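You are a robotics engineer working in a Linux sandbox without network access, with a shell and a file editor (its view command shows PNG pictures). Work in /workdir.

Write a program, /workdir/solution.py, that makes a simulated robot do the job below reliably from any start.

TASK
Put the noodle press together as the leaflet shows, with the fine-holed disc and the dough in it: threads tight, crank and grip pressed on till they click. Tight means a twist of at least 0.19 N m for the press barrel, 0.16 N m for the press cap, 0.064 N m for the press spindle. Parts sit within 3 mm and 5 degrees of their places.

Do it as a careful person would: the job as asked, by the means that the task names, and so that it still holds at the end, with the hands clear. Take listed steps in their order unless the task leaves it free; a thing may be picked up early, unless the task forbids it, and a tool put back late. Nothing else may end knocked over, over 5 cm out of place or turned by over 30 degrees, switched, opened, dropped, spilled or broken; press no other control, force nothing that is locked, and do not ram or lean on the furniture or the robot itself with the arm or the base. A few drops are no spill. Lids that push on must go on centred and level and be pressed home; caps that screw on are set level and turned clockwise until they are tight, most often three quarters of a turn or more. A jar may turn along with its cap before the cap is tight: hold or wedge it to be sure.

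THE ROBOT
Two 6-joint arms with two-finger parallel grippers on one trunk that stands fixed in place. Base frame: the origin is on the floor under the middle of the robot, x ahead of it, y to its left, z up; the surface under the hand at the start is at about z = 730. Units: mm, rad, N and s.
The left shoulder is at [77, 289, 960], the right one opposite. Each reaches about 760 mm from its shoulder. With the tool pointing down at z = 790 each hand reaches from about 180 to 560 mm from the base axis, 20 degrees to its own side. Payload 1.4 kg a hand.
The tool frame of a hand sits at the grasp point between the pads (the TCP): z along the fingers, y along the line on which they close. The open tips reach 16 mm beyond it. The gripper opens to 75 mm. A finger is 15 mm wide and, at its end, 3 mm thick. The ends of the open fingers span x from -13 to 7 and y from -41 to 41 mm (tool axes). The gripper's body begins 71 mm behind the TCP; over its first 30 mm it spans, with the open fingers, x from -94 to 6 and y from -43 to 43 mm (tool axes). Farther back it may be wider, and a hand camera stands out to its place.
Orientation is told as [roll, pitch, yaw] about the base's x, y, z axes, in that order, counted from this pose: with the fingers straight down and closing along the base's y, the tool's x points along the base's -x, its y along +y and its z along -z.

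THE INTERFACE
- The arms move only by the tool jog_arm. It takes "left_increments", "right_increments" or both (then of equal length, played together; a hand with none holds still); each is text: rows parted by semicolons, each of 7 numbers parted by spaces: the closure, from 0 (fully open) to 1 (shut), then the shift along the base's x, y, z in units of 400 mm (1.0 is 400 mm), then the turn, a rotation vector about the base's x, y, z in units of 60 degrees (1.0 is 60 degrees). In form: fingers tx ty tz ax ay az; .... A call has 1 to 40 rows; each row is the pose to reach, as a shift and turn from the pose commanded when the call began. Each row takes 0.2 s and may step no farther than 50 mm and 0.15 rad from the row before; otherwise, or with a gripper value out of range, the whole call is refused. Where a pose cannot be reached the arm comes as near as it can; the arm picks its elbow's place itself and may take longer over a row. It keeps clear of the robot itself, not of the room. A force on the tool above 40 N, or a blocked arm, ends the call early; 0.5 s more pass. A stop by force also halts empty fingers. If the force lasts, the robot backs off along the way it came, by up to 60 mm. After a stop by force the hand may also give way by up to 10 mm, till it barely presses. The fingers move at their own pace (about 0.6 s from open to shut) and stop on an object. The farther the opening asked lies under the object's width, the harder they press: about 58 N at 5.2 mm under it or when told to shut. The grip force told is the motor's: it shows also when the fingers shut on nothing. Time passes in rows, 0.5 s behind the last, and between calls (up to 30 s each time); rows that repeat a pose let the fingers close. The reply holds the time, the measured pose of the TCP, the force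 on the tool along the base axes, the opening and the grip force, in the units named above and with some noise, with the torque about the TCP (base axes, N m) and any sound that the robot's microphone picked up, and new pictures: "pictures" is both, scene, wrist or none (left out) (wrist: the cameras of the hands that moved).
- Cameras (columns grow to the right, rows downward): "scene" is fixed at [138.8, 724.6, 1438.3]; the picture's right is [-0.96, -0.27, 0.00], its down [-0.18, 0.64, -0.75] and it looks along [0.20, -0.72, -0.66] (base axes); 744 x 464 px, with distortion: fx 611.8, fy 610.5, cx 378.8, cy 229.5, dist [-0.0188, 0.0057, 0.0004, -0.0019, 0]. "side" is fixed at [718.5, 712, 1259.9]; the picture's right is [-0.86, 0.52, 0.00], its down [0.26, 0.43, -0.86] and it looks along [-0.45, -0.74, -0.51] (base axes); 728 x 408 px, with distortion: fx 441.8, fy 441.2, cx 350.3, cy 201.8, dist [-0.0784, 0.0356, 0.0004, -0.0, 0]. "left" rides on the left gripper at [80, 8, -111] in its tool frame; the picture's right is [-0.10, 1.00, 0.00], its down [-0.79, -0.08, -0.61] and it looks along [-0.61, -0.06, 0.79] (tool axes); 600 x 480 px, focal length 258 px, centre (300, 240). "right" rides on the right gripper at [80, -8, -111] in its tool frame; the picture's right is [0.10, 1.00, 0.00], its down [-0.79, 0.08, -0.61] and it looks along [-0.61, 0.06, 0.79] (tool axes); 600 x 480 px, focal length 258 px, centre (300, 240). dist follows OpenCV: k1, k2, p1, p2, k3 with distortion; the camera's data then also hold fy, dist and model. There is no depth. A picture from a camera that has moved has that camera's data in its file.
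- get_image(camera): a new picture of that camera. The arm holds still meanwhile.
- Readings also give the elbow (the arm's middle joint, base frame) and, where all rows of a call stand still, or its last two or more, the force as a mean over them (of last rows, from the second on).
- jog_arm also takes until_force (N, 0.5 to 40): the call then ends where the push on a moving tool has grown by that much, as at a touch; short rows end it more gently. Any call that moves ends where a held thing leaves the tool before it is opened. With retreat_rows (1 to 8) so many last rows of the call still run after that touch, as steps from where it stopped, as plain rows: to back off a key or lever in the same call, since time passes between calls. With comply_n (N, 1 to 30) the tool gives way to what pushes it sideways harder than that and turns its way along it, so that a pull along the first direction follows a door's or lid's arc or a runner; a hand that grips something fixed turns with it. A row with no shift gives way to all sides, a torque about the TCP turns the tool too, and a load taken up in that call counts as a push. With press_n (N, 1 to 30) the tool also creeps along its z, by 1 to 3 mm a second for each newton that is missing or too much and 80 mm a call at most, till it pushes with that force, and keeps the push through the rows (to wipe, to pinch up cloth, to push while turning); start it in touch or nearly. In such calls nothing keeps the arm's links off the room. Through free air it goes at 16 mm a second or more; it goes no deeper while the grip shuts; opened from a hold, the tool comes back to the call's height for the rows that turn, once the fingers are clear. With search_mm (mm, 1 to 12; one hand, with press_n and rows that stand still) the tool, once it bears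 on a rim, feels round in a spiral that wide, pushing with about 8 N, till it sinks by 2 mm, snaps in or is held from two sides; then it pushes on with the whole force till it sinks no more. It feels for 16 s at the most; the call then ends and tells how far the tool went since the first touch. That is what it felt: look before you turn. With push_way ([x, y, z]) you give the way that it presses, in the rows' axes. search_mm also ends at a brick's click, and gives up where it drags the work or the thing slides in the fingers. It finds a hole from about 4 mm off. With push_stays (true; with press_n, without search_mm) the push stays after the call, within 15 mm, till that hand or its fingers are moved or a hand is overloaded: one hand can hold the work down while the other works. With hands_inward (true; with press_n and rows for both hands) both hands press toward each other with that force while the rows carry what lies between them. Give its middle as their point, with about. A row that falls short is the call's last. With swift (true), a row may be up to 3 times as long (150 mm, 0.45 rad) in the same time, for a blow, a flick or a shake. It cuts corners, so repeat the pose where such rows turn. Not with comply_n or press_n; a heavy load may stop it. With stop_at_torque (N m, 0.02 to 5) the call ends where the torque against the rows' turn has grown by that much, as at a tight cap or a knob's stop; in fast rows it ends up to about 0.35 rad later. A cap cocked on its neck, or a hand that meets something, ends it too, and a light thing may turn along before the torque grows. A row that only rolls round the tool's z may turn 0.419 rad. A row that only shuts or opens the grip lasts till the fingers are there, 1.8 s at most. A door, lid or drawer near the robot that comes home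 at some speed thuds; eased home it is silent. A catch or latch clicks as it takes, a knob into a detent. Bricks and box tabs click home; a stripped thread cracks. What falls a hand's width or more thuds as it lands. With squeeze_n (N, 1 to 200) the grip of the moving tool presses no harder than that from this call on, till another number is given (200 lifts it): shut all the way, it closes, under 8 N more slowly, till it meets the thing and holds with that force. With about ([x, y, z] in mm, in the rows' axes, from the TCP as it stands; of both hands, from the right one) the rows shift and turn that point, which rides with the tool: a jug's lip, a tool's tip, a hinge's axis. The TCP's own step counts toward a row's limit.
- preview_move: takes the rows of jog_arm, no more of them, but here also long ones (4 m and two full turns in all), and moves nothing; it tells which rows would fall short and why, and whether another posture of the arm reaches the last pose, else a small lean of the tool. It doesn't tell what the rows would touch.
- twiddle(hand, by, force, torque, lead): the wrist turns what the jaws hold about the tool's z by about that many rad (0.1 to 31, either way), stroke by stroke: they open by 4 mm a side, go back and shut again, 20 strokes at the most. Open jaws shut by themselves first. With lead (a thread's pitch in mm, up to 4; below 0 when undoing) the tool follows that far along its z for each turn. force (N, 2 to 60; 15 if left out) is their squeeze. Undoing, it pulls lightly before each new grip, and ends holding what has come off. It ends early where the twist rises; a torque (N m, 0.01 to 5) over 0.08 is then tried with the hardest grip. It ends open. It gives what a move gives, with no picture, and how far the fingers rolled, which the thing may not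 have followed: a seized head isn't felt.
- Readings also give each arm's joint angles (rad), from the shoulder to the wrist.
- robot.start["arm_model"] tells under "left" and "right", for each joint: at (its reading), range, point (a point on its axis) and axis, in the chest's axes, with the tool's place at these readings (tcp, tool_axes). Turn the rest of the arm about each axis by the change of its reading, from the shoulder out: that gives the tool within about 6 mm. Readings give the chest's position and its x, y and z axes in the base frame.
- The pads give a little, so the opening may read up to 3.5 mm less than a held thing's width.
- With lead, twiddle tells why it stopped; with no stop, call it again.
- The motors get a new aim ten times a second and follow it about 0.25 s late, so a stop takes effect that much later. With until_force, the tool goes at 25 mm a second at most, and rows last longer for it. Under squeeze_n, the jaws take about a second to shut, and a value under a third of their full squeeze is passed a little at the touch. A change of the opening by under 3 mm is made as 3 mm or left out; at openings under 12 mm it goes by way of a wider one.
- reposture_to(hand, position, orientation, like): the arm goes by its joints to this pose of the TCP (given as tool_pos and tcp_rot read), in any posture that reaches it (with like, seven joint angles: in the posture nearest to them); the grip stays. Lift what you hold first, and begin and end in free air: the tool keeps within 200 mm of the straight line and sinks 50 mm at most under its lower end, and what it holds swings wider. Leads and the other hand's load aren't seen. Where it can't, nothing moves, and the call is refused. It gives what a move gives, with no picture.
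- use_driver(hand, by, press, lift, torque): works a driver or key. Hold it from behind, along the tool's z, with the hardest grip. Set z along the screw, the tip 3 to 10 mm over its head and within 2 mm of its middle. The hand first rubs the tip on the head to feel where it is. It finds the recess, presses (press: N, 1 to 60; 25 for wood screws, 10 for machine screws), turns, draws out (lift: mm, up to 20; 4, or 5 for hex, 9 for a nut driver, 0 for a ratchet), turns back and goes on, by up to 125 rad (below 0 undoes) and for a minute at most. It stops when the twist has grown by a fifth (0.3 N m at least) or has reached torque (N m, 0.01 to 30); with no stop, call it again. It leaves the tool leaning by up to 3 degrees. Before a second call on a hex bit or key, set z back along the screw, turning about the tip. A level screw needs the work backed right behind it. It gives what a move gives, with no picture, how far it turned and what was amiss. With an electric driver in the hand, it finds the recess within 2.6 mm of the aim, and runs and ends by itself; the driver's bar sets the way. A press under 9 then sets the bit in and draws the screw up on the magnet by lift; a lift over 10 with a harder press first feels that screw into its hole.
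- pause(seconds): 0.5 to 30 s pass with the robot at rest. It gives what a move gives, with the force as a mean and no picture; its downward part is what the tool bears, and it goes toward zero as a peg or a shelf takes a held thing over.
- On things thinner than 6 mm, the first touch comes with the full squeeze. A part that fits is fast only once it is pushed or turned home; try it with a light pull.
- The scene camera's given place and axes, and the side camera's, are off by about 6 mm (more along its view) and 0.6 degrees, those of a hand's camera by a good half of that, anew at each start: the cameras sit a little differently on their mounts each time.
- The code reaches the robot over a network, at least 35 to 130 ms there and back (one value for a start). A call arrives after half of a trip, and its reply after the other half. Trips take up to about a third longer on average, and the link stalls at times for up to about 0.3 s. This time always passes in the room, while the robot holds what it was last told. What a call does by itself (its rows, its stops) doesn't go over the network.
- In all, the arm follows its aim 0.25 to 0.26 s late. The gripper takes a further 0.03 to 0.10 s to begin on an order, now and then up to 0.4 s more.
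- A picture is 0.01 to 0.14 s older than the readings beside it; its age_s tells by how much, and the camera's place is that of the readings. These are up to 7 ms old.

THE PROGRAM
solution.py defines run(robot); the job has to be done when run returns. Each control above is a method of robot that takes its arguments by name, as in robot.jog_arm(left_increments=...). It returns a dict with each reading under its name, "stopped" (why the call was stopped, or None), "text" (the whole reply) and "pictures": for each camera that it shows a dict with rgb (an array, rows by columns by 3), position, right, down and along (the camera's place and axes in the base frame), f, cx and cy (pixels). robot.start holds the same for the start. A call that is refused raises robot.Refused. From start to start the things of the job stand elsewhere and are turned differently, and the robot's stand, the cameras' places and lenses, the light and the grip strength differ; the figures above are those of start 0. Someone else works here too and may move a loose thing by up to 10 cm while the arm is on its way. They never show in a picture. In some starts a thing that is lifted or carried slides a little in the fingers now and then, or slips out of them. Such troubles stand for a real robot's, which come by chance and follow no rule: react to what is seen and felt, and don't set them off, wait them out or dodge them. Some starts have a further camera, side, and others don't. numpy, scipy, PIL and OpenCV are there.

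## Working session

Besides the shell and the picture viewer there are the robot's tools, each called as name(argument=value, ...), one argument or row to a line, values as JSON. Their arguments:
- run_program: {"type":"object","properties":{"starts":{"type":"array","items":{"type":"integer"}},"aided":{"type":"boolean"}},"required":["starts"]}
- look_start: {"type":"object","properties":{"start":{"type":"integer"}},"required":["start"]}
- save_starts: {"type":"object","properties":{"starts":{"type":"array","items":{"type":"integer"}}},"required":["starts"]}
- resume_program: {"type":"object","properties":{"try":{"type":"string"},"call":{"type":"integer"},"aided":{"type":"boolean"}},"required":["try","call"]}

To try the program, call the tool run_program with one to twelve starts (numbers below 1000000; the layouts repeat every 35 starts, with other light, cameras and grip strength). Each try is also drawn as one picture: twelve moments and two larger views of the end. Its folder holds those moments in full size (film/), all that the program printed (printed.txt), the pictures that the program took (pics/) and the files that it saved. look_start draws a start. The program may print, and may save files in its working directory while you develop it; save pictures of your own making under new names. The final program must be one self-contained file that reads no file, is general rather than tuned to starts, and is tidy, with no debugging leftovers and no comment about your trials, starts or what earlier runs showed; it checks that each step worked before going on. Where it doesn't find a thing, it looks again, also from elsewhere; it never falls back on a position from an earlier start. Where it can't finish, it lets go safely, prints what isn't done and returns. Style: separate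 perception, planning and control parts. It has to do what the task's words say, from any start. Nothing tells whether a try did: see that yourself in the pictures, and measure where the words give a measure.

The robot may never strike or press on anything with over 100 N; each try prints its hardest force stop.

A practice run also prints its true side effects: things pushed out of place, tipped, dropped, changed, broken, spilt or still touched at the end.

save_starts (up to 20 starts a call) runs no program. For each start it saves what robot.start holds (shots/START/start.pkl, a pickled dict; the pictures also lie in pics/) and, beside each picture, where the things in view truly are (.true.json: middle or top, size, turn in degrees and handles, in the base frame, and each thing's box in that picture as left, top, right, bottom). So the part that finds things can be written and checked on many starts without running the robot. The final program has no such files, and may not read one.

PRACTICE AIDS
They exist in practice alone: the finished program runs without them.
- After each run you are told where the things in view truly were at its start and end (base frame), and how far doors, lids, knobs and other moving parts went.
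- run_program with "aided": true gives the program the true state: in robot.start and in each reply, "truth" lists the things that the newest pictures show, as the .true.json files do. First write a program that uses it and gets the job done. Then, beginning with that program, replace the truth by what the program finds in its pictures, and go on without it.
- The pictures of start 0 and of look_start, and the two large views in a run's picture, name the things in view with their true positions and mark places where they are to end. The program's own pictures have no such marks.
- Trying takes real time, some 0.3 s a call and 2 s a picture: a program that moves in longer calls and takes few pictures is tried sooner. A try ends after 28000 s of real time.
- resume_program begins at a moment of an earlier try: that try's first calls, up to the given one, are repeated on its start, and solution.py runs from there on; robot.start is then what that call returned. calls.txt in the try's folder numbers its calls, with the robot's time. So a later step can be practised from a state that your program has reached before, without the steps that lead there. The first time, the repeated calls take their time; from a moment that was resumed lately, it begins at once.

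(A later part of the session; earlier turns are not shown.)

```bash
cd /workdir && cat src/20_sight.py src/25_fit.py
```

```text
# =============================================================================
# Perception: pictures and the calibration of the arms
# =============================================================================

SIDES = ("left", "right")
MIRROR = {"left": np.array([1.0, -1.0, 1.0]), "right": np.ones(3)}
FULL_OPENING = 75.0

# Edges of the open right hand's fingers as its camera sees them; the finger lies to their left.
FINGER_EDGES = np.array([[[8.1, 62.2, -59.5], [4.9, 41.2, 1.2]],
                         [[-12.6, 38.3, 12.4], [-49.1, 39.6, -33.6]],
                         [[7.0, -47.3, -19.0], [5.3, -61.6, -48.9]],
                         [[6.4, -42.0, 5.2], [6.6, -44.8, -11.5]],
                         [[-40.9, -39.6, -22.1], [-8.3, -37.4, 11.3]]])
# Corners (x, thickness, z) of a finger's tip and of its root.
FINGER_PIECES = ([(7, 0, 16), (-10, 0, 16), (7, 4, 16), (-10, 4, 16), (7, 0, -20), (-40, 0, -20), (7, 12, -20), (-40, 8, -20)],
                 [(7, 0, -20), (-40, 0, -20), (7, 12, -20), (-40, 8, -20), (7, 26, -48), (7, 26, -74), (7, 0, -74),
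                  (-62, 0, -42), (-94, 0, -74), (-94, 26, -74)])
PALM = Block([-94, -66, -100], [8, 66, -55])


def other_side(side):
    return SIDES[1 - SIDES.index(side)]


def finger_pieces(opening):
    return [(np.array(piece) + opening / 2 * Y) * [1, sign, 1] for piece in FINGER_PIECES for sign in (-1, 1)]


def sample(image, pixels):
    """The image's values at pixel positions of any shape (..., 2)."""
    flat = pixels.reshape(-1, 2).astype(np.float32)
    rows = np.pad(flat, ((0, 1024 - len(flat) % 1024), (0, 0))).reshape(-1, 1024, 2)
    values = cv2.remap(image, rows, None, cv2.INTER_LINEAR, borderMode=cv2.BORDER_REPLICATE)
    return values.reshape((-1,) + image.shape[2:])[:len(flat)].reshape(pixels.shape[:-1] + image.shape[2:])


def ramp(values, none, full):
    return np.clip((values - none) / (full - none), 0, 1)


def peak_offset(values, index):
    """Where between its neighbours the peak at index lies, along the last axis."""
    index = np.clip(index, 1, values.shape[-1] - 2)
    a, b, c = (np.take_along_axis(values, (index + k)[..., None], -1)[..., 0] for k in (-1, 0, 1))
    return index + np.clip(0.5 * (a - c) / (a - 2 * b + c - 1e-9), -1, 1)


class Shot:
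    """A picture of a hand camera, with the state of its arm."""

    def __init__(self, side, picture, q, lean, opening):
        self.side, self.q, self.lean, self.opening = side, q, lean, opening
        self.rgb = picture["rgb"]
        self.focal, self.centre = picture["f"], np.array([picture["cx"], picture["cy"]])
        self.slack = np.zeros(6)
        self.tool = self.camera = self.frame = self.free = None
        self.border = np.zeros((0, 4))

    def project(self, points, camera=None):
        camera = self.camera if camera is None else camera
        local = (points - camera[:3, 3]) @ camera[:3, :3]
        return self.centre + self.focal * local[..., :2] / np.maximum(local[..., 2:], 1.0)

    def local_rays(self, pixels):
        return unit(np.concatenate([(pixels - self.centre) / self.focal, np.ones(pixels.shape[:-1] + (1,))], -1))

    def on_plane(self, pixels, height):
        """Where the rays of these pixels meet a level plane."""
        rays = self.local_rays(pixels) @ self.camera[:3, :3].T
        return self.camera[:3, 3] + rays * (height - self.camera[2, 3]) / np.minimum(rays[..., 2:], -1e-3)

    def sees(self, pixels):
        """Whether these pixels lie in the picture and clear of the hand."""
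        return sample(self.free, pixels) > 0

    def before_fingers(self, points):
        """Whether these points lie in the picture between the jaws or in front of them."""
        x, y, _ = place(inverse(self.tool), points).T
        return ((np.abs(y) < self.opening / 2 + 1.5) | (x > 9)) & (sample(self.frame, self.project(points)) > 0)

    def _uncovered(self, pieces, camera):
        """The pixels that lie well outside these convex pieces."""
        covered = np.zeros(self.rgb.shape[:2], np.uint8)
        for piece in pieces:
            cv2.fillConvexPoly(covered, cv2.convexHull(np.rint(self.project(piece, camera)).astype(np.int32)), 1)
        return 1 - cv2.dilate(covered, np.ones((7, 7), np.uint8))

    def mask_hand(self, mount):
        """Marks the pixels that the palm and the picture's margin leave (frame), and the fingers too (free)."""
        self.frame = np.zeros(self.rgb.shape[:2], np.uint8)
        self.frame[4:int(self.project(PALM.corners(), mount)[:, 1].mean()) - 3, 4:-4] = 1
        self.frame &= self._uncovered([PALM.corners()], mount)
        self.free = self.frame & self._uncovered(finger_pieces(self.opening), mount)

    def mask_other_hand(self, tool, opening):
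        uncovered = self._uncovered(finger_pieces(opening) + [PALM.corners()], inverse(tool) @ self.camera)
        self.frame &= uncovered
        self.free &= uncovered

    @cached_property
    def tones(self):
        """Colour against the board's: (linear picture, warmth, yellowness, brightness)."""
        image = cv2.GaussianBlur(self.rgb.astype(np.float32), (0, 0), 0.7) + 6
        warmth = np.log(image[..., 0] / image[..., 2])
        lit = (self.free > 0) & (image[..., 1] > 0.6 * np.median(image[self.free > 0][:, 1]))
        coolest = np.percentile(warmth[lit], 8)
        image /= np.median(image[lit & (warmth < coolest + 0.08)], 0)
        red, green, blue = np.moveaxis(np.log(image), -1, 0)
        return image, red - blue, green - 0.6 * red - 0.4 * blue, green

    @cached_property
    def materials(self):
        """How much each pixel looks like brass or dough, like dark wood, like the table and like the board."""
        _, warmth, yellowness, _ = self.tones
        yellow = ramp(warmth, 0.3, 0.55) * ramp(yellowness, -0.025, 0.015)
        red = ramp(yellowness, -0.10, -0.15)
        board = ramp(warmth, 0.2, 0.08) * ramp(yellowness, -0.04, -0.02) * (self.rgb.min(2) < 245)
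        return np.dstack([yellow, red, ramp(warmth, 0.45, 0.65) * (1 - yellow) * (1 - red), board]).astype(np.float32)

    @cached_property
    def slopes(self):
        """The slopes of warmth and of light, each along the columns and the rows."""
        image = cv2.GaussianBlur(self.tones[0], (0, 0), 1.1)
        light = image.mean(2)
        return np.dstack([cv2.Sobel(channel, cv2.CV_32F, *way) / (8 * light + 2)
                          for channel in (image[..., 0] - image[..., 2], light) for way in ((1, 0), (0, 1))])

    def find_border(self):
        """Finds points where the blue board borders on the wooden table, with outward normals."""
        image, warmth, yellowness, brightness = self.tones
        blue = cv2.morphologyEx(((warmth < 0.3) & (brightness > -1.0)).astype(np.uint8), cv2.MORPH_OPEN, np.ones((3, 3)))
        outlines = [c[::4, 0] for c in cv2.findContours(blue, cv2.RETR_LIST, cv2.CHAIN_APPROX_NONE)[0] if len(c) > 60]
        if not outlines:
            return
        pixels = np.vstack(outlines).astype(float)
        soft = cv2.GaussianBlur(blue.astype(np.float32), (0, 0), 2.5)
        normals = -unit(np.stack([sample(cv2.Sobel(soft, cv2.CV_32F, *d), pixels) for d in ((1, 0), (0, 1))], -1))
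        steps = np.arange(-4, 5.1, 0.5)
        across = pixels[:, None] + steps[:, None] * normals[:, None]
        colours = sample(image, across)
        profile = colours[..., 2] - colours[..., 0]
        inner, outer = profile[:, :3].mean(1), profile[:, -3:].mean(1)
        share = np.clip((profile - outer[:, None]) / np.maximum(inner - outer, 1e-3)[:, None], 0, 1)
        edge = pixels + (steps[0] - 0.25 + 0.5 * share.sum(1))[:, None] * normals
        good = (self.sees(across).all(1) & (sample(warmth, pixels - 7 * normals) < 0.17)
                & (sample(warmth, across[:, -1]) > 0.55) & (sample(yellowness, across[:, -1]) < 0.05))
        self.border = np.c_[edge, normals][good]


class Calibration:
    """Where the hands truly are, given what the motors read, and where the board lies.

    An arm's error is a joint offset, a sag under gravity and a play against the way of its last motion
    (6 numbers each), and its camera's seat on the hand (6 more). All are fitted, with the board's place,
    to the board's borders and the fingers' edges in the hand cameras' pictures.
    """

    EXPECTED = np.r_[np.zeros(6), np.array([0, 1, 1, 4, 4, 0, -2.8, -1, -0.3, -1.4, -1.7, -0.7]) * 1e-3, np.zeros(6)]
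    SPREAD = np.r_[np.full(6, 0.03), np.array([0.1, 1.5, 3, 6, 8, 0.1] + [1.0] * 6) * 1e-3, [3.0] * 3, [0.005] * 3]
    SLACK = 0.002

    def __init__(self, start):
        self.chains = {side: Chain(start, side) for side in SIDES}
        self.errors = {side: self.EXPECTED.copy() for side in SIDES}
        self.seats, self.finger_pixels = {}, {}
        for side in SIDES:
            view = start["pictures"][side]
            axes = Rotation.from_matrix(np.array([view["right"], view["down"], view["along"]]).T).as_matrix()
            self.seats[side] = inverse(read_pose(start, side)) @ pose(view["position"], axes)
        self.board = None
        self.shots = []

    @property
    def board_pose(self):
        return pose([self.board[0], self.board[1], BOARD_TOP], turn(self.board[2] * Z))

    def mount(self, side, errors=None):
        seat = (self.errors[side] if errors is None else errors)[18:]
        return pose(self.seats[side][:3, 3] + seat[:3], turn(seat[3:]) @ self.seats[side][:3, :3])

    def _terms(self, side, q, lean):
        gravity = self.chains[side].gravity(q)
        return np.stack(np.broadcast_arrays(np.ones(6), gravity, lean), -2)

    def bend(self, side, q, lean=0.0):
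        """True joint angles less the motors' readings q."""
        return np.sum(self._terms(side, q, lean) * self.errors[side][:18].reshape(3, 6), -2)

    def locate(self, shot):
        true = shot.q + self.bend(shot.side, shot.q, shot.lean) + shot.slack
        shot.tool = self.chains[shot.side].fk(true)
        shot.camera = shot.tool @ self.mount(shot.side)

    def add(self, shot):
        shot.find_border()
        self.shots.append(shot)

    def measure_fingers(self, side):
        """Finds the open fingers' edges in the mean of the side's pictures."""
        shots = [s for s in self.shots if s.side == side and s.opening > FULL_OPENING - 1]
        grey = cv2.GaussianBlur(np.mean([s.rgb.mean(2) for s in shots], 0).astype(np.float32), (0, 0), 0.6)
        errors = self.errors[side]
        for reach in (14, 8, 4, 3):
            points, normals = self._finger_lines(side, errors, shots[0])
            steps = np.arange(-reach, reach + 0.1, 0.5)
            profile = sample(grey, points[..., None, :] + steps[:, None] * normals[..., None, :])
            slope = np.gradient(profile, axis=-1)
            offsets = steps[0] + 0.5 * peak_offset(slope, slope.argmax(-1))
            self.finger_pixels[side] = (points + offsets[..., None] * normals, shots[0])

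            def misfit(seat):
                return np.r_[self._finger_misfit(side, np.r_[errors[:18], seat]), seat / self.SPREAD[18:]]

            errors[18:] = least_squares(misfit, errors[18:], loss="soft_l1", x_scale=self.SPREAD[18:]).x
        for shot in shots:
            shot.mask_hand(self.mount(side))

    def _finger_lines(self, side, errors, shot):
        ends = shot.project(FINGER_EDGES * MIRROR[side], self.mount(side, errors))
        way = ends[:, 1:] - ends[:, :1]
        normals = unit(way[..., ::-1] * [-1, 1]) * MIRROR[side][1]
        return ends[:, :1] + np.linspace(0, 1, 12)[:, None] * way, normals

    def _finger_misfit(self, side, errors):
        pixels, shot = self.finger_pixels[side]
        points, normals = self._finger_lines(side, errors, shot)
        return np.sum((pixels - points) * normals, -1).ravel() / 1.5

    def guess_board(self):
        """A first place for the board: the rectangle that holds most of the borders seen."""
        points, normals = [], []
        for shot in self.shots:
            here = shot.on_plane(shot.border[:, :2], BOARD_TOP)
            along = shot.on_plane(shot.border[:, :2] + shot.border[:, :1:-1] * [-1, 1], BOARD_TOP) - here
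            near = np.linalg.norm(here - shot.camera[:3, 3], axis=1) < 650
            points.append(here[near, :2])
            normals.append(unit(np.cross(Z, along))[near, :2])
        points, normals = np.vstack(points), np.vstack(normals)
        yaw = np.angle(np.sum(np.exp(4j * heading(normals)))) / 4
        axes = turn(yaw * Z)[:2, :2]
        points, normals = points @ axes, normals @ axes
        middle = []
        for k in range(2):
            on = np.abs(normals[:, k]) > 0.95
            votes = points[on, k] - np.sign(normals[on, k]) * BOARD_HALF[k]
            support = np.exp(-0.5 * ((votes[:, None] - votes) / 25) ** 2).sum(1)
            middle.append(votes[support.argmax()])
        self.board = np.r_[axes @ middle, yaw]

    def _border_misfit(self, shot, camera, board, which=None):
        """Distances (pixels) of the shot's border points from the board's four borders, or from one each."""
        local = inverse(pose([board[0], board[1], BOARD_TOP], turn(board[2] * Z))) @ camera
        outward = np.array([X, -X, Y, -Y])
        on_border = outward * np.repeat(BOARD_HALF, 2)[:, None]
        beyond = np.sum((local[:3, 3] - on_border) * outward, 1) > 0
        on_border[beyond, 2] = TABLE_TOP - BOARD_TOP
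        planes = unit(np.cross(np.cross(Z, outward), local[:3, 3] - on_border)) @ local[:3, :3]
        misfit = shot.focal * shot.local_rays(shot.border[:, :2]) @ planes.T
        if which is None:
            return np.where(shot.border[:, 2:] @ unit(planes[:, :2]).T > 0.9, np.abs(misfit), np.inf)
        return misfit[np.arange(len(misfit)), which]

    def _shot_equations(self, shot, gate):
        """Normal equations of one shot in (its joint angles, its camera's seat, the board)."""
        apart = self._border_misfit(shot, shot.camera, self.board)
        which = apart.argmin(1)
        used = apart.min(1) < gate
        true = shot.q + self.bend(shot.side, shot.q, shot.lean) + shot.slack
        misfit = self._border_misfit(shot, shot.camera, self.board, which)[used]
        tiny, errors = 1e-5, self.errors[shot.side]
        cameras = list(self.chains[shot.side].fk(true + tiny * np.eye(6)) @ self.mount(shot.side))
        cameras += [shot.tool @ self.mount(shot.side, errors + step) for step in tiny * np.eye(24)[18:]]
        moved = [self._border_misfit(shot, camera, self.board, which) for camera in cameras]
        moved += [self._border_misfit(shot, shot.camera, self.board + step, which) for step in tiny * np.eye(3)]
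        slopes = (np.array(moved).T[used] - misfit[:, None]) / tiny
        weights = 1 / (1 + (4 * misfit / gate) ** 2) / max(1.0, gate / 4) ** 2
        return slopes.T @ (slopes * weights[:, None]), slopes.T @ (weights * misfit), misfit

    def solve(self, gates):
        """Refits everything, counting border points within each gate (pixels) in turn.

        Returns, for each side, how many points agree in the end.
        """
        spread = np.r_[self.SPREAD, self.SPREAD, 300, 300, 0.3]
        for gate in gates:
            state = np.r_[[self.errors[side] - self.EXPECTED for side in SIDES]].ravel()
            normal, pull = np.diag(spread ** -2.0), np.r_[state, 0, 0, 0] / spread ** 2
            follow, agreeing = [], dict.fromkeys(SIDES, 0)
            for shot in self.shots:
                if len(shot.border) < 8:
                    continue
                H, g, misfit = self._shot_equations(shot, gate)
                agreeing[shot.side] += int(np.sum(np.abs(misfit) < 1))
                first = 24 * SIDES.index(shot.side)
                spreads = np.zeros((15, 51))
                spreads[:6, first:first + 18] = np.hstack([np.diag(t) for t in self._terms(shot.side, shot.q, shot.lean)])
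                spreads[6:12, first + 18:first + 24], spreads[12:, 48:] = np.eye(6), np.eye(3)
                own = np.linalg.inv(H[:6, :6] + np.eye(6) / self.SLACK ** 2)
                own_pull, coupling = g[:6] + shot.slack / self.SLACK ** 2, H[:6] @ spreads
                normal += spreads.T @ H @ spreads - coupling.T @ own @ coupling
                pull += spreads.T @ g - coupling.T @ own @ own_pull
                follow.append((shot, own, own_pull, coupling))
            for side in self.finger_pixels:
                first, errors = 24 * SIDES.index(side), self.errors[side]
                misfit = self._finger_misfit(side, errors)
                slopes = np.array([self._finger_misfit(side, errors + step) - misfit for step in 1e-5 * np.eye(24)]).T / 1e-5
                weights = 1 / (1 + (2 * misfit) ** 2)
                normal[first:first + 24, first:first + 24] += slopes.T @ (slopes * weights[:, None])
                pull[first:first + 24] += slopes.T @ (weights * misfit)
            step = -np.linalg.solve(normal, pull)
            self.errors["left"] += step[:24]
            self.errors["right"] += step[24:48]
            self.board += step[48:]
            self.covariance = np.linalg.inv(normal)
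            for shot, own, own_pull, coupling in follow:
                shot.slack = shot.slack - own @ (own_pull + coupling @ step)
            for shot in self.shots:
                self.locate(shot)
        return agreeing


def read_pose(reply, side):
    """The tool's pose as the motors tell it."""
    return pose(reply[side + "_tool_pos"], Rotation.from_euler("xyz", reply[side + "_tcp_rot"]).as_matrix() @ FINGERS_DOWN)
# =============================================================================
# Perception: fitting shapes to the edges in pictures
# =============================================================================

@dataclass
class Belief:
    """Where a shape is thought to be; spread is the doubt in shift and turn along the axes of pivot."""

    shape: Shape
    pose: np.ndarray
    spread: np.ndarray
    pivot: np.ndarray = None
    match: float = 0.0
    seen: float = 0.0
    doubt: np.ndarray = None
    step: np.ndarray = field(default_factory=lambda: np.zeros(6))

    def __post_init__(self):
        self.spread = np.array(self.spread, float)
        self.pivot = self.pose if self.pivot is None else self.pivot
        self.offset = inverse(self.pivot) @ self.pose

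    def advance(self, step):
        self.step = self.step + step
        self.pose = nudged(self.pivot, self.step) @ self.offset


def edge_contrast(hue, shade, outline):
    """How much the slopes of warmth and light look like an edge; at an outline the colour should cool outward."""
    return np.where(outline, np.hypot(np.where(hue < 0, hue, 0.3 * hue), 0.5 * shade), np.hypot(0.5 * hue, shade))


class EdgeTrace:
    """A shape's edges in one shot, and the picture's edges that lie near them."""

    CHOICES = 4

    def __init__(self, belief, shot, camera, screens):
        eye = place(inverse(belief.pose), camera[None, :3, 3])[0]
        pitch = np.clip(3.0 * np.linalg.norm(eye - belief.shape.middle) / shot.focal, 1.0, 4.0)
        points, normals, outline = belief.shape.edges(eye, pitch)
        points, normals = place(belief.pose, points), normals @ belief.pose[:3, :3].T
        pixels = shot.project(points, camera)
        across = unit(shot.project(points + 0.1 * normals, camera) - pixels)
        fore = shot.before_fingers(points)
        keep = (fore | shot.sees(pixels)) & ((points - camera[:3, 3]) @ camera[:3, 2] > 20)
        for shape, where in screens:
            local = place(inverse(where), np.vstack([camera[:3, 3], points[keep]]))
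            ways = local[1:] - local[0]
            keep[keep] = ~shape.blocks(np.tile(local[0], (len(ways), 1)), unit(ways), np.linalg.norm(ways, axis=1) - 1)
        self.share = keep.mean() if len(keep) else 0.0
        self.points, self.pixels, self.across, self.outline = points[keep], pixels[keep], across[keep], outline[keep]
        self.on_finger = ~shot.sees(self.pixels)

    def find_edges(self, shot, reach):
        steps = np.arange(-reach - 1, reach + 1.1, 0.5)
        line = self.pixels[:, None] + steps[:, None] * self.across[:, None]
        along = self.across[:, None, ::-1] * [-1, 1]
        colours = np.mean([sample(shot.tones[0], line + k * along) for k in (-1.3, 0, 1.3)], 0)
        light = colours.mean(-1)
        scale = ndimage.uniform_filter1d(light, 7, axis=1) + 0.25
        contrast = edge_contrast(np.gradient(colours[..., 0] - colours[..., 2], 0.5, axis=1) / scale,
                                 np.gradient(light, 0.5, axis=1) / scale, self.outline[:, None])
        peaks = np.zeros_like(contrast)
        inner = contrast[:, 1:-1]
        peaks[:, 1:-1] = inner * (inner >= contrast[:, :-2]) * (inner > contrast[:, 2:])
        peaks *= np.where(self.on_finger[:, None], np.gradient(light, axis=1) < 0, shot.sees(line))
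        best = np.argsort(-peaks, 1)[:, :self.CHOICES]
        strength = np.take_along_axis(peaks, best, 1) ** 2
        self.strength = strength / (strength + np.where(self.outline, 0.08, 0.05)[:, None] ** 2)
        self.offsets = steps[0] + 0.5 * np.stack([peak_offset(contrast, index) for index in best.T], 1)

    def slopes(self, shot, camera, pivot):
        """How far each point moves across its edge (pixels) for a shift and turn of the shape about pivot."""
        local = (self.points - camera[:3, 3]) @ camera[:3, :3]
        pull = np.c_[self.across, -np.sum(self.across * local[:, :2], 1) / local[:, 2]] * (shot.focal / local[:, 2:])
        pull = pull @ camera[:3, :3].T
        return np.c_[pull @ pivot[:3, :3], np.cross(self.points - pivot[:3, 3], pull) @ pivot[:3, :3]]

    def agreement(self, moved, blur):
        """For each point: how surely an edge lies near it, and how far off (pixels)."""
        apart = self.offsets - moved[:, None]
        likely = self.strength * np.exp(-0.5 * (apart / blur) ** 2)
        total = likely.sum(1)
        return total / (total + 0.15), np.sum(likely * apart, 1) / (total + 1e-9)


def scan_shape(belief, shots, steps, screens=()):
    """Moves a belief by the one of these steps (n, 6) that lays its outline best on the pictures' edges."""
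    motions = nudged(belief.pivot, steps) @ inverse(belief.pivot)
    scores = -np.sum((steps / (belief.spread + 1e-7)) ** 2, 1) / 8
    for shot in shots:
        trace = EdgeTrace(belief, shot, shot.camera, screens)
        use = np.flatnonzero(trace.outline & ~trace.on_finger)
        use = use[::len(use) // 120 + 1]
        pixels = shot.project(place(motions, trace.points[use]))
        slopes = sample(shot.slopes, pixels).reshape(pixels.shape[:2] + (2, 2))
        contrast = edge_contrast(*np.einsum("npkd,pd->knp", slopes, trace.across[use]), True) ** 2
        scores += np.where(shot.sees(pixels), contrast / (contrast + 0.06 ** 2), 0.3).sum(1)
    belief.advance(steps[scores.argmax()])


def level_steps(reach, stride, spins=(0.0,)):
    """Steps on a level grid, each with every spin."""
    line = np.arange(-(reach // stride), reach // stride + 1) * stride
    return np.array([(x, y, 0, 0, 0, spin) for x in line for y in line if np.hypot(x, y) <= reach for spin in spins])


def fit_shapes(beliefs, shots, reaches=(7, 3, 2), screens=(), shakes=None):
    """Moves the beliefs till their edges lie on those in the shots.

    shakes gives each shot's doubt (mm) about its camera's place; screens are (shape, pose) that hide
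    things. Each belief gets its match (share of its edges found), seen (share of them in view) and doubt.
    """
    shakes = np.zeros(len(shots)) if shakes is None else np.broadcast_to(shakes, len(shots))
    spread = np.concatenate([b.spread for b in beliefs] + [np.repeat([1.0, 0.004], 3) * s for s in shakes]) + 1e-7
    state = np.zeros(len(spread))
    first_shot = 6 * len(beliefs)
    for reach in reaches:
        traces = []
        for k, shot in enumerate(shots):
            camera = nudged(shot.camera, state[first_shot + 6 * k:][:6])
            for i, belief in enumerate(beliefs):
                others = list(screens) + [(b.shape, b.pose) for b in beliefs if b is not belief]
                trace = EdgeTrace(belief, shot, camera, others)
                if len(trace.points):
                    trace.find_edges(shot, reach)
                    slopes = np.c_[trace.slopes(shot, camera, nudged(belief.pivot, belief.step)), -trace.slopes(shot, camera, camera)]
                    traces.append((belief, trace, slopes, np.r_[6 * i:6 * i + 6, first_shot + 6 * k + np.arange(6)]))
        step = np.zeros(len(spread))
        for blur in np.geomspace(reach / 2, max(0.5, reach / 7), 8):
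            normal, pull = np.diag(spread ** -2.0), -(state + step) / spread ** 2
            for _, trace, slopes, index in traces:
                sure, apart = trace.agreement(slopes @ step[index], blur)
                weights = sure * np.where(trace.outline, 1.0, 0.5) / (1.5 ** 2 + blur ** 2)
                normal[np.ix_(index, index)] += slopes.T @ (slopes * weights[:, None])
                pull[index] += slopes.T @ (weights * apart)
            step += np.linalg.solve(normal * spread * spread[:, None], pull * spread) * spread
        state += step
        for i, belief in enumerate(beliefs):
            belief.advance(step[6 * i:6 * i + 6])
    covariance = np.linalg.inv(normal * spread * spread[:, None]) * spread * spread[:, None]
    for i, belief in enumerate(beliefs):
        mine = [(trace, trace.agreement(slopes @ step[index], 0.7)[0]) for b, trace, slopes, index in traces if b is belief]
        weights = np.concatenate([np.where(trace.outline, 1.0, 0.3) for trace, _ in mine] + [[1e-6]])
        belief.match = float(weights @ np.concatenate([sure for _, sure in mine] + [[0]]) / weights.sum() / 0.87)
        belief.seen = max([trace.share for trace, _ in mine], default=0.0)
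        belief.doubt = np.sqrt(np.diag(covariance)[6 * i:6 * i + 6])
    return [nudged(shot.camera, state[first_shot + 6 * k:][:6]) for k, shot in enumerate(shots)]
```

```bash
cd /workdir && cat src/30_find.py src/32_tell.py src/34_follow.py src/40_room.py
```

```text
# =============================================================================
# Perception: finding the parts
# =============================================================================

YELLOW, RED, PLAIN = np.eye(3)
UPRIGHT, UPSIDE_DOWN, ON_SIDE, ON_FLANK = np.eye(3), turn(np.pi * X), turn(np.pi / 2 * Y), turn(np.pi / 2 * X)


@dataclass
class Rest:
    """A way for a part to lie: its axes, how many headings differ, how unusual it is, and what it lies on."""

    axes: np.ndarray
    headings: int = 1
    oddity: float = 0.0
    support: str = None
    height: float = 0.0

    def shape(self, name):
        return SHAPES[name].joined(SHAPES[self.support], pose(-self.height * Z)) if self.support else SHAPES[name]

    def poses(self, shape):
        """The shape's poses with its middle over the origin."""
        axes = turn(np.linspace(0, 2 * np.pi, self.headings, endpoint=False)[:, None] * Z) @ self.axes
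        lowest = (shape.corners @ self.axes.T)[:, 2].min()
        return pose(-(axes @ shape.middle) * [1, 1, 0] - lowest * Z, axes)


# The colours of each part, and its ways to lie.
LOOKS = {
    "ring": (YELLOW + RED, [Rest(UPRIGHT, 36)]),
    "press": (YELLOW + RED, [Rest(UPRIGHT, 36)]),
    "barrel": (YELLOW, [Rest(ON_SIDE, 24), Rest(UPRIGHT)]),
    "dough": (YELLOW, [Rest(UPRIGHT), Rest(ON_SIDE, 24)]),
    "cap": (YELLOW, [Rest(UPRIGHT), Rest(UPSIDE_DOWN, oddity=0.1)]),
    "piston": (YELLOW, [Rest(UPRIGHT), Rest(UPSIDE_DOWN, oddity=0.1)]),
    "disc": (YELLOW, [Rest(UPRIGHT, support="post", height=10), Rest(UPRIGHT, oddity=0.1)]),
    "grip": (RED, [Rest(ON_SIDE, 24), Rest(UPRIGHT, oddity=0.1)]),
    "spindle": (PLAIN, [Rest(UPRIGHT, 24, support="block"), Rest(ON_SIDE, 36, 0.15)]),
    "crank": (PLAIN, [Rest(UPRIGHT, 36, support="bar", height=8), Rest(UPRIGHT, 36, 0.15), Rest(ON_FLANK, 36, 0.15), Rest(ON_FLANK.T, 36, 0.15)]),
}


@dataclass
class Sighting(Thing):
    """A place where a part may be."""

    name: str
    rest: Rest
    tilted: bool
    score: float

    def overlaps(self, other):
        points = place(inverse(other.pose) @ self.pose, self.shape.probes[0])
        return np.linalg.norm(self.middle - other.middle) < 18 or np.mean(other.shape.distance(points) < 0) > 0.04


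def floor_height(local, spread=0.0):
    """The height of the board or the table under points; both in the board's frame."""
    return np.where(np.all(np.abs(local[..., :2]) < BOARD_HALF + np.asarray(spread)[..., None], -1), 0.0, TABLE_TOP - BOARD_TOP)


class Volume:
    """The space over the workplace, carved by pictures: how surely each cell holds something of each colour."""

    CELL = 3.5
    LOW, HIGH = np.array([-250.0, -490.0, -14.0]), np.array([330.0, 490.0, 130.0])

    def __init__(self, board_pose, shots):
        self.board_pose = board_pose
        self.random = np.random.default_rng(0)
        lines = [np.arange(a, b, self.CELL, dtype=np.float32) for a, b in zip(self.LOW, self.HIGH)]
        self.cells = np.stack(np.meshgrid(*lines, indexing="ij"), -1)
        points = self.cells.reshape(-1, 3)
        votes, weights = np.zeros((len(points), 4), np.float32), np.zeros((len(points), 2), np.float32)
        live = np.arange(len(points))
        for shot in shots:
            camera = (inverse(board_pose) @ shot.camera).astype(np.float32)
            pixels = shot.project(points[live], camera)
            seen = shot.sees(pixels) & ((points[live] - camera[:3, 3]) @ camera[:3, 2] > 40)
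            index, rays = live[seen], points[live[seen]] - camera[:3, 3]
            yellow, red, table, board = sample(shot.materials, pixels[seen]).T
            over_board = floor_height(camera[:3, 3] + rays * camera[2, 3] / np.maximum(-rays[:, 2:], 1e-3), -4.0) == 0
            empty = np.where(over_board, board, np.maximum(board, table))
            plain = (1 - yellow) * (1 - red) * (1 - empty)
            weight = 300 / np.maximum(np.linalg.norm(rays, axis=1), 200)
            votes[index] += weight[:, None] * np.c_[yellow, red, plain * over_board, empty]
            weights[index] += weight[:, None] * np.c_[np.ones(len(index)), np.where(over_board, 1, 1 - plain)]
            live = live[votes[live, 3] < 2.5]
        shares = votes[:, :3] / (weights[:, [0, 0, 1]] + 0.1)
        solid = ramp(votes[:, 3] / (weights[:, 0] + 0.1), 0.4, 0.05)
        self.filled = (ramp(shares, 0.25, 0.7) * solid[:, None]).reshape(self.cells.shape).astype(np.float32)

    def clear(self, thing, margin=5.0):
        """Empties the cells that a known thing accounts for."""
        shape, where = thing.shape, inverse(self.board_pose) @ thing.pose
        near = np.argwhere(self.filled.any(-1))
        points = place(inverse(where), self.cells[tuple(near.T)])
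        planes = ConvexHull(shape.corners).equations
        inside = ((points @ planes[:, :3].T + planes[:, 3]).max(1) < margin) & (shape.distance(points) < margin + 22)
        self.filled[tuple(near[inside].T)] = 0

    def _scores(self, grid, shape, poses, order):
        inner, shell = (ndimage.map_coordinates(grid, np.moveaxis((place(poses, points) - self.LOW) / self.CELL, -1, 0), order=order).mean(-1)
                        for points in shape.probes)
        return inner - 0.8 * shell

    def _refine(self, grid, shape, where, free):
        """Climbs from a pose to the best one near it: on its level, or else free to tilt and rise."""
        spread = np.array([4, 4, 4, 0.2, 0.2, 0.15] if free else [3, 3, 0, 0, 0, 0.08])
        for scale in np.geomspace(1.0, 0.15, 14 if free else 6):
            steps = np.vstack([np.zeros(6), self.random.normal(0, scale * spread, (80, 6))])
            middle = place(where, shape.middle[None])[0]
            poses = pose(middle + steps[:, :3], turn(steps[:, 3:])) @ pose(-middle) @ where
            corners = place(poses, shape.corners)
            sunk = (floor_height(corners, -3.0) - corners[..., 2]).max(-1)
            scores = self._scores(grid, shape, poses, 1) - 0.02 * free * np.maximum(np.abs(sunk) - 1.5, 0)
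            where = poses[scores.argmax()]
        return scores.max(), where

    def sightings(self, name, count):
        """The likeliest ways for a part to lie at each of count places."""
        colour, rests = LOOKS[name]
        grid = np.minimum(self.filled @ colour.astype(np.float32), 1)
        spots = self.cells[::2, ::2, 0][ndimage.maximum_filter(grid[:, :, :14].max(2), 3)[::2, ::2] > 0.5]
        spots[:, 2] = floor_height(spots)
        shapes = [rest.shape(name) for rest in rests]
        origins = [rest.poses(shape) for rest, shape in zip(rests, shapes)]
        scores = [np.array([self._scores(grid, shape, shifted(origin, spots), 0) for origin in poses])
                  for shape, poses in zip(shapes, origins)]
        best = np.max([each.max(0) - rest.oddity for each, rest in zip(scores, rests)], 0)
        out = []
        for _ in range(count):
            if best.max(initial=0) < 0.15:
                break
            near = np.linalg.norm(spots - spots[best.argmax()], axis=1) < max(SHAPES[name].radius, 30)
            best[near] = 0
            for rest, shape, poses, each in zip(rests, shapes, origins, scores):
                k, spot = np.unravel_index(np.where(near, each, -1).argmax(), each.shape)
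                overhangs = np.any(np.abs(spots[spot, :2]) > BOARD_HALF - 0.4 * shape.radius) and not rest.support
                for tilted in (False, True)[:1 + overhangs]:
                    score, where = self._refine(grid, shape, shifted(poses[k], spots[spot]), tilted)
                    out.append(Sighting(shape, self.board_pose @ where, name, rest, tilted, score - rest.oddity - 0.07 * tilted))
        return out


def resting_belief(thing, shift=8.0, spin=0.15, tilt=0.008):
    """A belief about a thing that rests on something, which is the less level the greater tilt is."""
    return Belief(thing.shape, thing.pose, [shift, shift, max(1.5, 25 * tilt), tilt, tilt, spin], pose(thing.middle))


def nearest_shots(thing, shots, count):
    """The nearest shots that show a thing."""
    def distance(shot):
        ahead = (thing.middle - shot.camera[:3, 3]) @ shot.camera[:3, 2] > 40
        share = shot.sees(shot.project(place(thing.pose, thing.shape.corners))).mean()
        return np.linalg.norm(thing.middle - shot.camera[:3, 3]) / share ** 2 if ahead and share > 0.5 else np.inf

    return sorted((shot for shot in shots if distance(shot) < np.inf), key=distance)[:count]


def end_for_end(thing):
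    """The pose of a long part that lies the other way round."""
    long_axis = thing.pose[:3, np.ptp(thing.shape.corners, axis=0).argmax()]
    across = np.cross(long_axis, np.cross(Z, long_axis)) if abs(long_axis[2]) < 0.99 else X
    return turned(thing.pose, np.pi * unit(across), thing.middle)


def confirm(sighting, shots):
    """Lays a sighting on the edges in the shots, and adds to its score how well they agree."""
    shots = nearest_shots(sighting, shots, 4)
    options = [sighting.pose] + [end_for_end(sighting)] * (sighting.name == "crank" or sighting.rest.axes is ON_SIDE and sighting.name in ("grip", "spindle"))
    beliefs = [resting_belief(Thing(sighting.shape, where), 3, 0.1, 0.2 if sighting.tilted else 0.008) for where in options]
    for belief in beliefs:
        fit_shapes([belief], shots, (5, 2.5), shakes=0.7)
    best = max(beliefs, key=lambda belief: belief.match)
    sighting.pose, sighting.score = best.pose, sighting.score + best.match


def find_parts(board_pose, shots, wanted, known=()):
    """Sightings for the wanted parts (a name may come several times) that agree with each other and with known things."""
    volume, wanted, chosen = Volume(board_pose, shots), list(wanted), []
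    for thing in known:
        volume.clear(thing)
    for least in (1.3, 1.0, 0.75):
        candidates = []
        for name in dict.fromkeys(wanted):
            found = volume.sightings(name, 2 + wanted.count(name))
            top = max([sighting.score for sighting in found], default=0)
            candidates += [sighting for sighting in found if sighting.score > top - 0.25]
        for sighting in candidates:
            confirm(sighting, shots)
        for sighting in sorted(candidates, key=lambda sighting: -sighting.score):
            if sighting.name in wanted and sighting.score > least and not any(sighting.overlaps(other) for other in chosen):
                wanted.remove(sighting.name)
                chosen.append(sighting)
                volume.clear(sighting)
    return chosen
# =============================================================================
# Perception: telling like things apart
# =============================================================================

def hole_count(disc, shot):
    """How many separate dark spots a shot shows on a disc's face."""
    line = np.arange(-21, 21.1, 0.35)
    face = np.stack(np.meshgrid(line, line, [2.3], indexing="ij"), -1)[:, :, 0]
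    light = np.log(sample(shot.tones[0][..., 1], shot.project(place(disc, face))))
    dark = cv2.morphologyEx(light, cv2.MORPH_BLACKHAT, np.ones((15, 15))) * (np.hypot(face[..., 0], face[..., 1]) < 21)
    return ndimage.label(dark > max(0.05, 0.45 * np.percentile(dark, 99)))[1]


def knurl_lead(barrel, shots):
    """How much more ribbed a barrel looks above its middle than below it; below zero if it is the other way up."""
    lead = 0.0
    for shot in shots:
        eye = place(inverse(barrel), shot.camera[None, :3, 3])[0]
        around = 25 * level(heading(eye) + np.arange(-0.9, 0.9, 0.02))
        bands = around + (55 + np.outer([1, -1], np.arange(8, 28, 2.0)))[..., None, None] * Z
        pixels = shot.project(place(barrel, bands))
        if shot.sees(pixels).all():
            light = sample(np.log(shot.rgb[..., 1] + np.float32(10)), pixels).mean(1)
            ribs = np.abs(light - ndimage.gaussian_filter1d(light, 3, axis=1)).mean(1)
            lead += (ribs[0] - ribs[1]) / (ribs.sum() + 0.01)
    return lead
# =============================================================================
# Perception: keeping track of things from near
# =============================================================================

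def refit(thing, shots, reaches=(12, 32)):
    """A belief about a resting thing that may have shifted, and perhaps turned a little."""
    tilt = 0.05 if getattr(thing, "tilted", False) else 0.008
    best = None
    for reach in reaches:
        belief = resting_belief(thing, reach / 2, tilt=tilt)
        scan_shape(belief, shots, level_steps(reach, 1.5, (-0.08, -0.04, 0, 0.04, 0.08)))
        fit_shapes([belief], shots, (5, 3, 2), shakes=0.7 * (len(shots) > 1))
        if best is None or belief.match > best.match + 0.08:
            best = belief
        if best.match > 0.65:
            break
    return best


def held_belief(tool, cargo, slide):
    """A belief about what a hand holds: centred by the jaws, free to slide and swing between them."""
    return Belief(cargo.shape, tool @ cargo.pose, [slide, slide / 3, slide, 0.005 * slide, 0.025 * slide, 0.005 * slide],
                  tool @ pose(8 * Z))


def slide_steps(reach):
    """Steps by which a held thing may have slid and swung between the jaws."""
    line = np.arange(-reach, reach + 0.1, 1.5)
    return np.array([(x, 0, z, 0, swing, 0) for x in line for z in line for swing in line * 0.025])


def press_belief(ring, height, shift):
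    """A belief about the press that lets it lean a little about its axis at a height."""
    return Belief(ring.shape, ring.pose, [shift, shift, 1.5, 0.008, 0.008, 0.01 * shift], ring.pose @ pose(height * Z))


def levelled(where, height):
    """The pose that stands upright and has the same point on its axis at a height."""
    return pose(place(where, height * Z[None])[0] - height * Z, turn(heading(where[:3, 0]) * Z))
# =============================================================================
# Planning: room for the arms
# =============================================================================

# Spheres (x, z, radius) that fill a finger, and (x, y, z, radius) that cover the rest of the right hand.
FINGER_SPHERES = np.array([(x, z, radius) for z, radius, row in (
    (14.3, 1.7, (5, -1.5, -8)), (8, 2.8, (4, -5, -13)), (0, 3.8, (3, -7, -17)), (-10, 5, (2, -11, -25)),
    (-22, 6.5, (0, -16, -33)), (-36, 9.5, (-2, -25, -47)), (-52, 12.5, (-5, -35, -62)), (-66, 13, (-6, -45, -82)))
    for x in row], float)
BODY_SPHERES = np.array([(x, y, -92, 22) for x in (-70, -44, -14) for y in (-28, 0, 28)]
                        + [(-44, 0, z, 37) for z in (-125, -155, -185)]
                        + [(10, -3, -116, 13), (45, -5, -120, 13), (88, -8, -124, 26)], float)
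WRIST = np.array([[-44.0, 0.0, -166.0]])
PLATFORM = Block([-150, -440, 780], [158, 440, 858])
FAR = 80.0


@dataclass
class Posture:
    """An arm's joint angles, its opening, and what it carries (with the pose in the tool's frame)."""

    q: np.ndarray
    opening: float = FULL_OPENING
    cargo: Thing = None


class Room:
    """What stands where, and how much room that leaves an arm.

    All clearances are reckoned so that TIGHT is just enough to grasp by, and WIDE enough to travel by.
    """

    TIGHT, WIDE = 5.0, 24.0
    JOINT_ROOM = 0.07

    def __init__(self, calibration):
        self.calibration, self.chains = calibration, calibration.chains
        self.things = {}
        self.postures = {}
        self.random = np.random.default_rng(0)

    def spheres(self, side, posture):
        """Centres (..., n, 3) and radii of spheres round the fingers, the hand, the wrist and the links."""
        x, z, radius = FINGER_SPHERES.T
        hand = np.vstack([np.c_[x, sign * (posture.opening / 2 + radius), z, radius] for sign in (1, -1)]
                         + [BODY_SPHERES * np.r_[MIRROR[side], 1]])
        points, _, tool = self.chains[side].joints(posture.q)
        wrist = place(tool, WRIST)
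        shares = np.array([0.0, 0.3, 0.6, 0.85])[:, None]
        links = [wrist + 1.6 * (points[..., 4:5, :] - wrist)]
        links += [points[..., j:j + 1, :] + shares * (points[..., j - 1:j, :] - points[..., j:j + 1, :]) for j in (3, 2)]
        return np.concatenate([place(tool, hand[:, :3])] + links, -2), np.r_[hand[:, 3], 42, [50] * 8], tool

    def floor(self, points, spread=0.0):
        """The height of the board or table under points."""
        return BOARD_TOP + floor_height(place(inverse(self.calibration.board_pose), points), spread)

    def _behind(self, points):
        """Distance from what may stand behind the board: the leaning leaflet, and pots past its end."""
        x, y, z = np.moveaxis(place(inverse(self.calibration.board_pose), points), -1, 0)
        x = x - BOARD_HALF[0] - 30
        slope = 0.58 * (z + BOARD_TOP - TABLE_TOP) - 0.81 * x
        return np.minimum(slope, np.maximum.reduce([-x, BOARD_HALF[1] - np.abs(y), z - 240]))

    @staticmethod
    def from_thing(thing, centres, radii):
        out = np.full(centres.shape[:-1], FAR)
        radii = np.broadcast_to(radii, out.shape)
        near = np.sum((centres - thing.middle) ** 2, -1) < (thing.shape.radius + radii + 40) ** 2
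        out[near] = thing.shape.distance(place(inverse(thing.pose), centres[near])) - radii[near]
        return out.min(-1)

    @staticmethod
    def _between(centres, radii, other_centres, other_radii):
        squares = (np.sum(centres ** 2, -1)[..., None] + np.sum(other_centres ** 2, -1)[..., None, :]
                   - 2 * centres @ np.swapaxes(other_centres, -1, -2))
        return (np.sqrt(np.maximum(squares, 0)) - radii[:, None] - other_radii).min((-1, -2))

    def clearance(self, side, posture, close=(), skip=(), others=None):
        """The arm's least clearance in each of the posture's joint angles (n, 6); -FAR where out of range.

        It may come very near the things named in close; others is the other arm's posture.
        """
        out = np.full(len(posture.q), -FAR)
        able = self.chains[side].room(posture.q) > self.JOINT_ROOM
        if not able.any():
            return out
        centres, radii, tool = self.spheres(side, Posture(posture.q[able], posture.opening))
        coarse = np.r_[1, 15:25, 25, 39:len(radii)]
        hand, links = coarse[:-8], coarse[-4:]
        least = np.minimum.reduce([
            (centres[..., 2] - radii - self.floor(centres, radii + 3)).min(-1) + 4,
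            (self._behind(centres) - radii).min(-1),
            (PLATFORM.distance(centres[:, hand]) - radii[hand]).min(-1) - 5,
            self._between(centres[:, hand], radii[hand], centres[:, links], radii[links]),
            self._between(centres[:, hand], radii[hand], self.chains[side].base + np.outer([-50, 20], Z), np.full(2, 70.0))])
        other_centres, other_radii, _ = self.spheres(other_side(side), others or self.postures[other_side(side)])
        least = np.minimum(least, self._between(centres[:, coarse], radii[coarse], other_centres[coarse], other_radii[coarse]) - 12)
        cargo = None if posture.cargo is None else place(tool @ posture.cargo.pose, posture.cargo.shape.corners)
        if cargo is not None:
            least = np.minimum.reduce([least, (cargo[..., 2] - self.floor(cargo)).min(-1) + 8, self._behind(cargo).min(-1) + 15,
                                       PLATFORM.distance(cargo).min(-1),
                                       self._between(cargo, np.zeros(cargo.shape[1]), other_centres, other_radii)])
        for name, thing in self.things.items():
            if name not in skip:
                ease = self.TIGHT * (name in close)
                least = np.minimum(least, self.from_thing(thing, centres, radii) + ease)
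                if cargo is not None and name not in close:
                    least = np.minimum(least, self.from_thing(thing, cargo, 0.0))
        out[able] = least
        return out

    def overlooks(self, side, tools, point):
        """Whether the hand's camera sees past the robot's platform to a point and its surroundings."""
        eyes = (tools @ self.calibration.mount(side))[..., :3, 3]
        share = np.clip((eyes[..., 2] - PLATFORM.high[2]) / np.maximum(eyes[..., 2] - point[2], 1), 0, 1)
        return eyes[..., 0] + share * (point[0] - 30 - eyes[..., 0]) > PLATFORM.high[0]

    def footing(self, thing, skip=()):
        """How far a thing that is set down lies from the others and from the board's borders."""
        points = place(thing.pose, thing.shape.corners)
        inside = BOARD_HALF - np.abs(place(inverse(self.calibration.board_pose), points)[:, :2])
        return min([inside.min() + 20] + [float(self.from_thing(other, points, 0.0))
                                          for name, other in self.things.items() if name not in skip])

    def steps(self, side, corners, stride=28.0):
        """Joint angles, a row apart, along straight pieces in joint space."""
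        out = []
        for a, b in zip(corners, corners[1:]):
            tools = self.chains[side].fk(np.linspace(a, b, 5))
            length = np.linalg.norm(np.diff(tools[:, :3, 3], axis=0), axis=1).sum()
            count = int(max(length, 300 * np.abs(b - a).max(), 260 * gap(tools[0], tools[-1])[1]) / stride) + 1
            out.append(np.linspace(a, b, count + 1)[1:])
        return np.vstack(out)

    def route(self, side, goal, skip=()):
        """Joint angles, a row apart, from the arm's present posture to goal; None if there is no way."""
        now, chain = self.postures[side], self.chains[side]

        def room_at(q):
            return self.clearance(side, Posture(np.array(q), now.opening, now.cargo), skip=skip)

        def shortfall(corners):
            path = self.steps(side, corners, 14.0)
            climb = 2.5 * np.arange(len(path))
            wanted = np.minimum(self.WIDE, np.minimum(ends[0] + climb, ends[1] + climb[::-1]) - 1.5)
            return (wanted - room_at(path)).max()

        def raised(q):
            tool = chain.fk(q)
            options = [chain.ik(shifted(tool, height * Z)) for height in (40, 90, 150)]
            options += [q - lift * np.array([0, 1, back, 0, 0, 0]) for lift in (0.15, 0.3, 0.5) for back in (0, -0.8)]
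            return [[]] + [[option] for option, room in zip(options, room_at(options)) if room > self.TIGHT]

        def length(corners):
            return np.linalg.norm(np.diff(corners, axis=0) * [1.5, 1.5, 1.2, 0.6, 0.6, 0.3], axis=1).sum()

        if not np.isfinite(goal).all():
            return None
        ends = room_at([now.q, goal])
        ends[0] = max(ends[0], -10.0)
        if shortfall([now.q, goal]) <= 0:
            return self.steps(side, [now.q, goal])
        ways = sorted(([now.q] + up + down + [goal] for up in raised(now.q) for down in raised(goal)), key=length)
        vias = (now.q + goal) / 2 + self.random.normal(0, 1, (300, 6)) * [0.3, 0.4, 0.4, 0.5, 0.4, 0.6]
        detours = []
        for via in vias[room_at(vias) > self.WIDE]:
            way = ways[self.random.integers(len(ways))]
            detours.append(way[:(len(way) + 1) // 2] + [via] + way[(len(way) + 1) // 2:])
        best, least = None, 8.0
        for way in ways + sorted(detours, key=length)[:80]:
            missing = shortfall(way)
            if missing < least:
                best, least = way, missing
            if missing <= 0:
                break
        return None if best is None else self.steps(side, best)
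```

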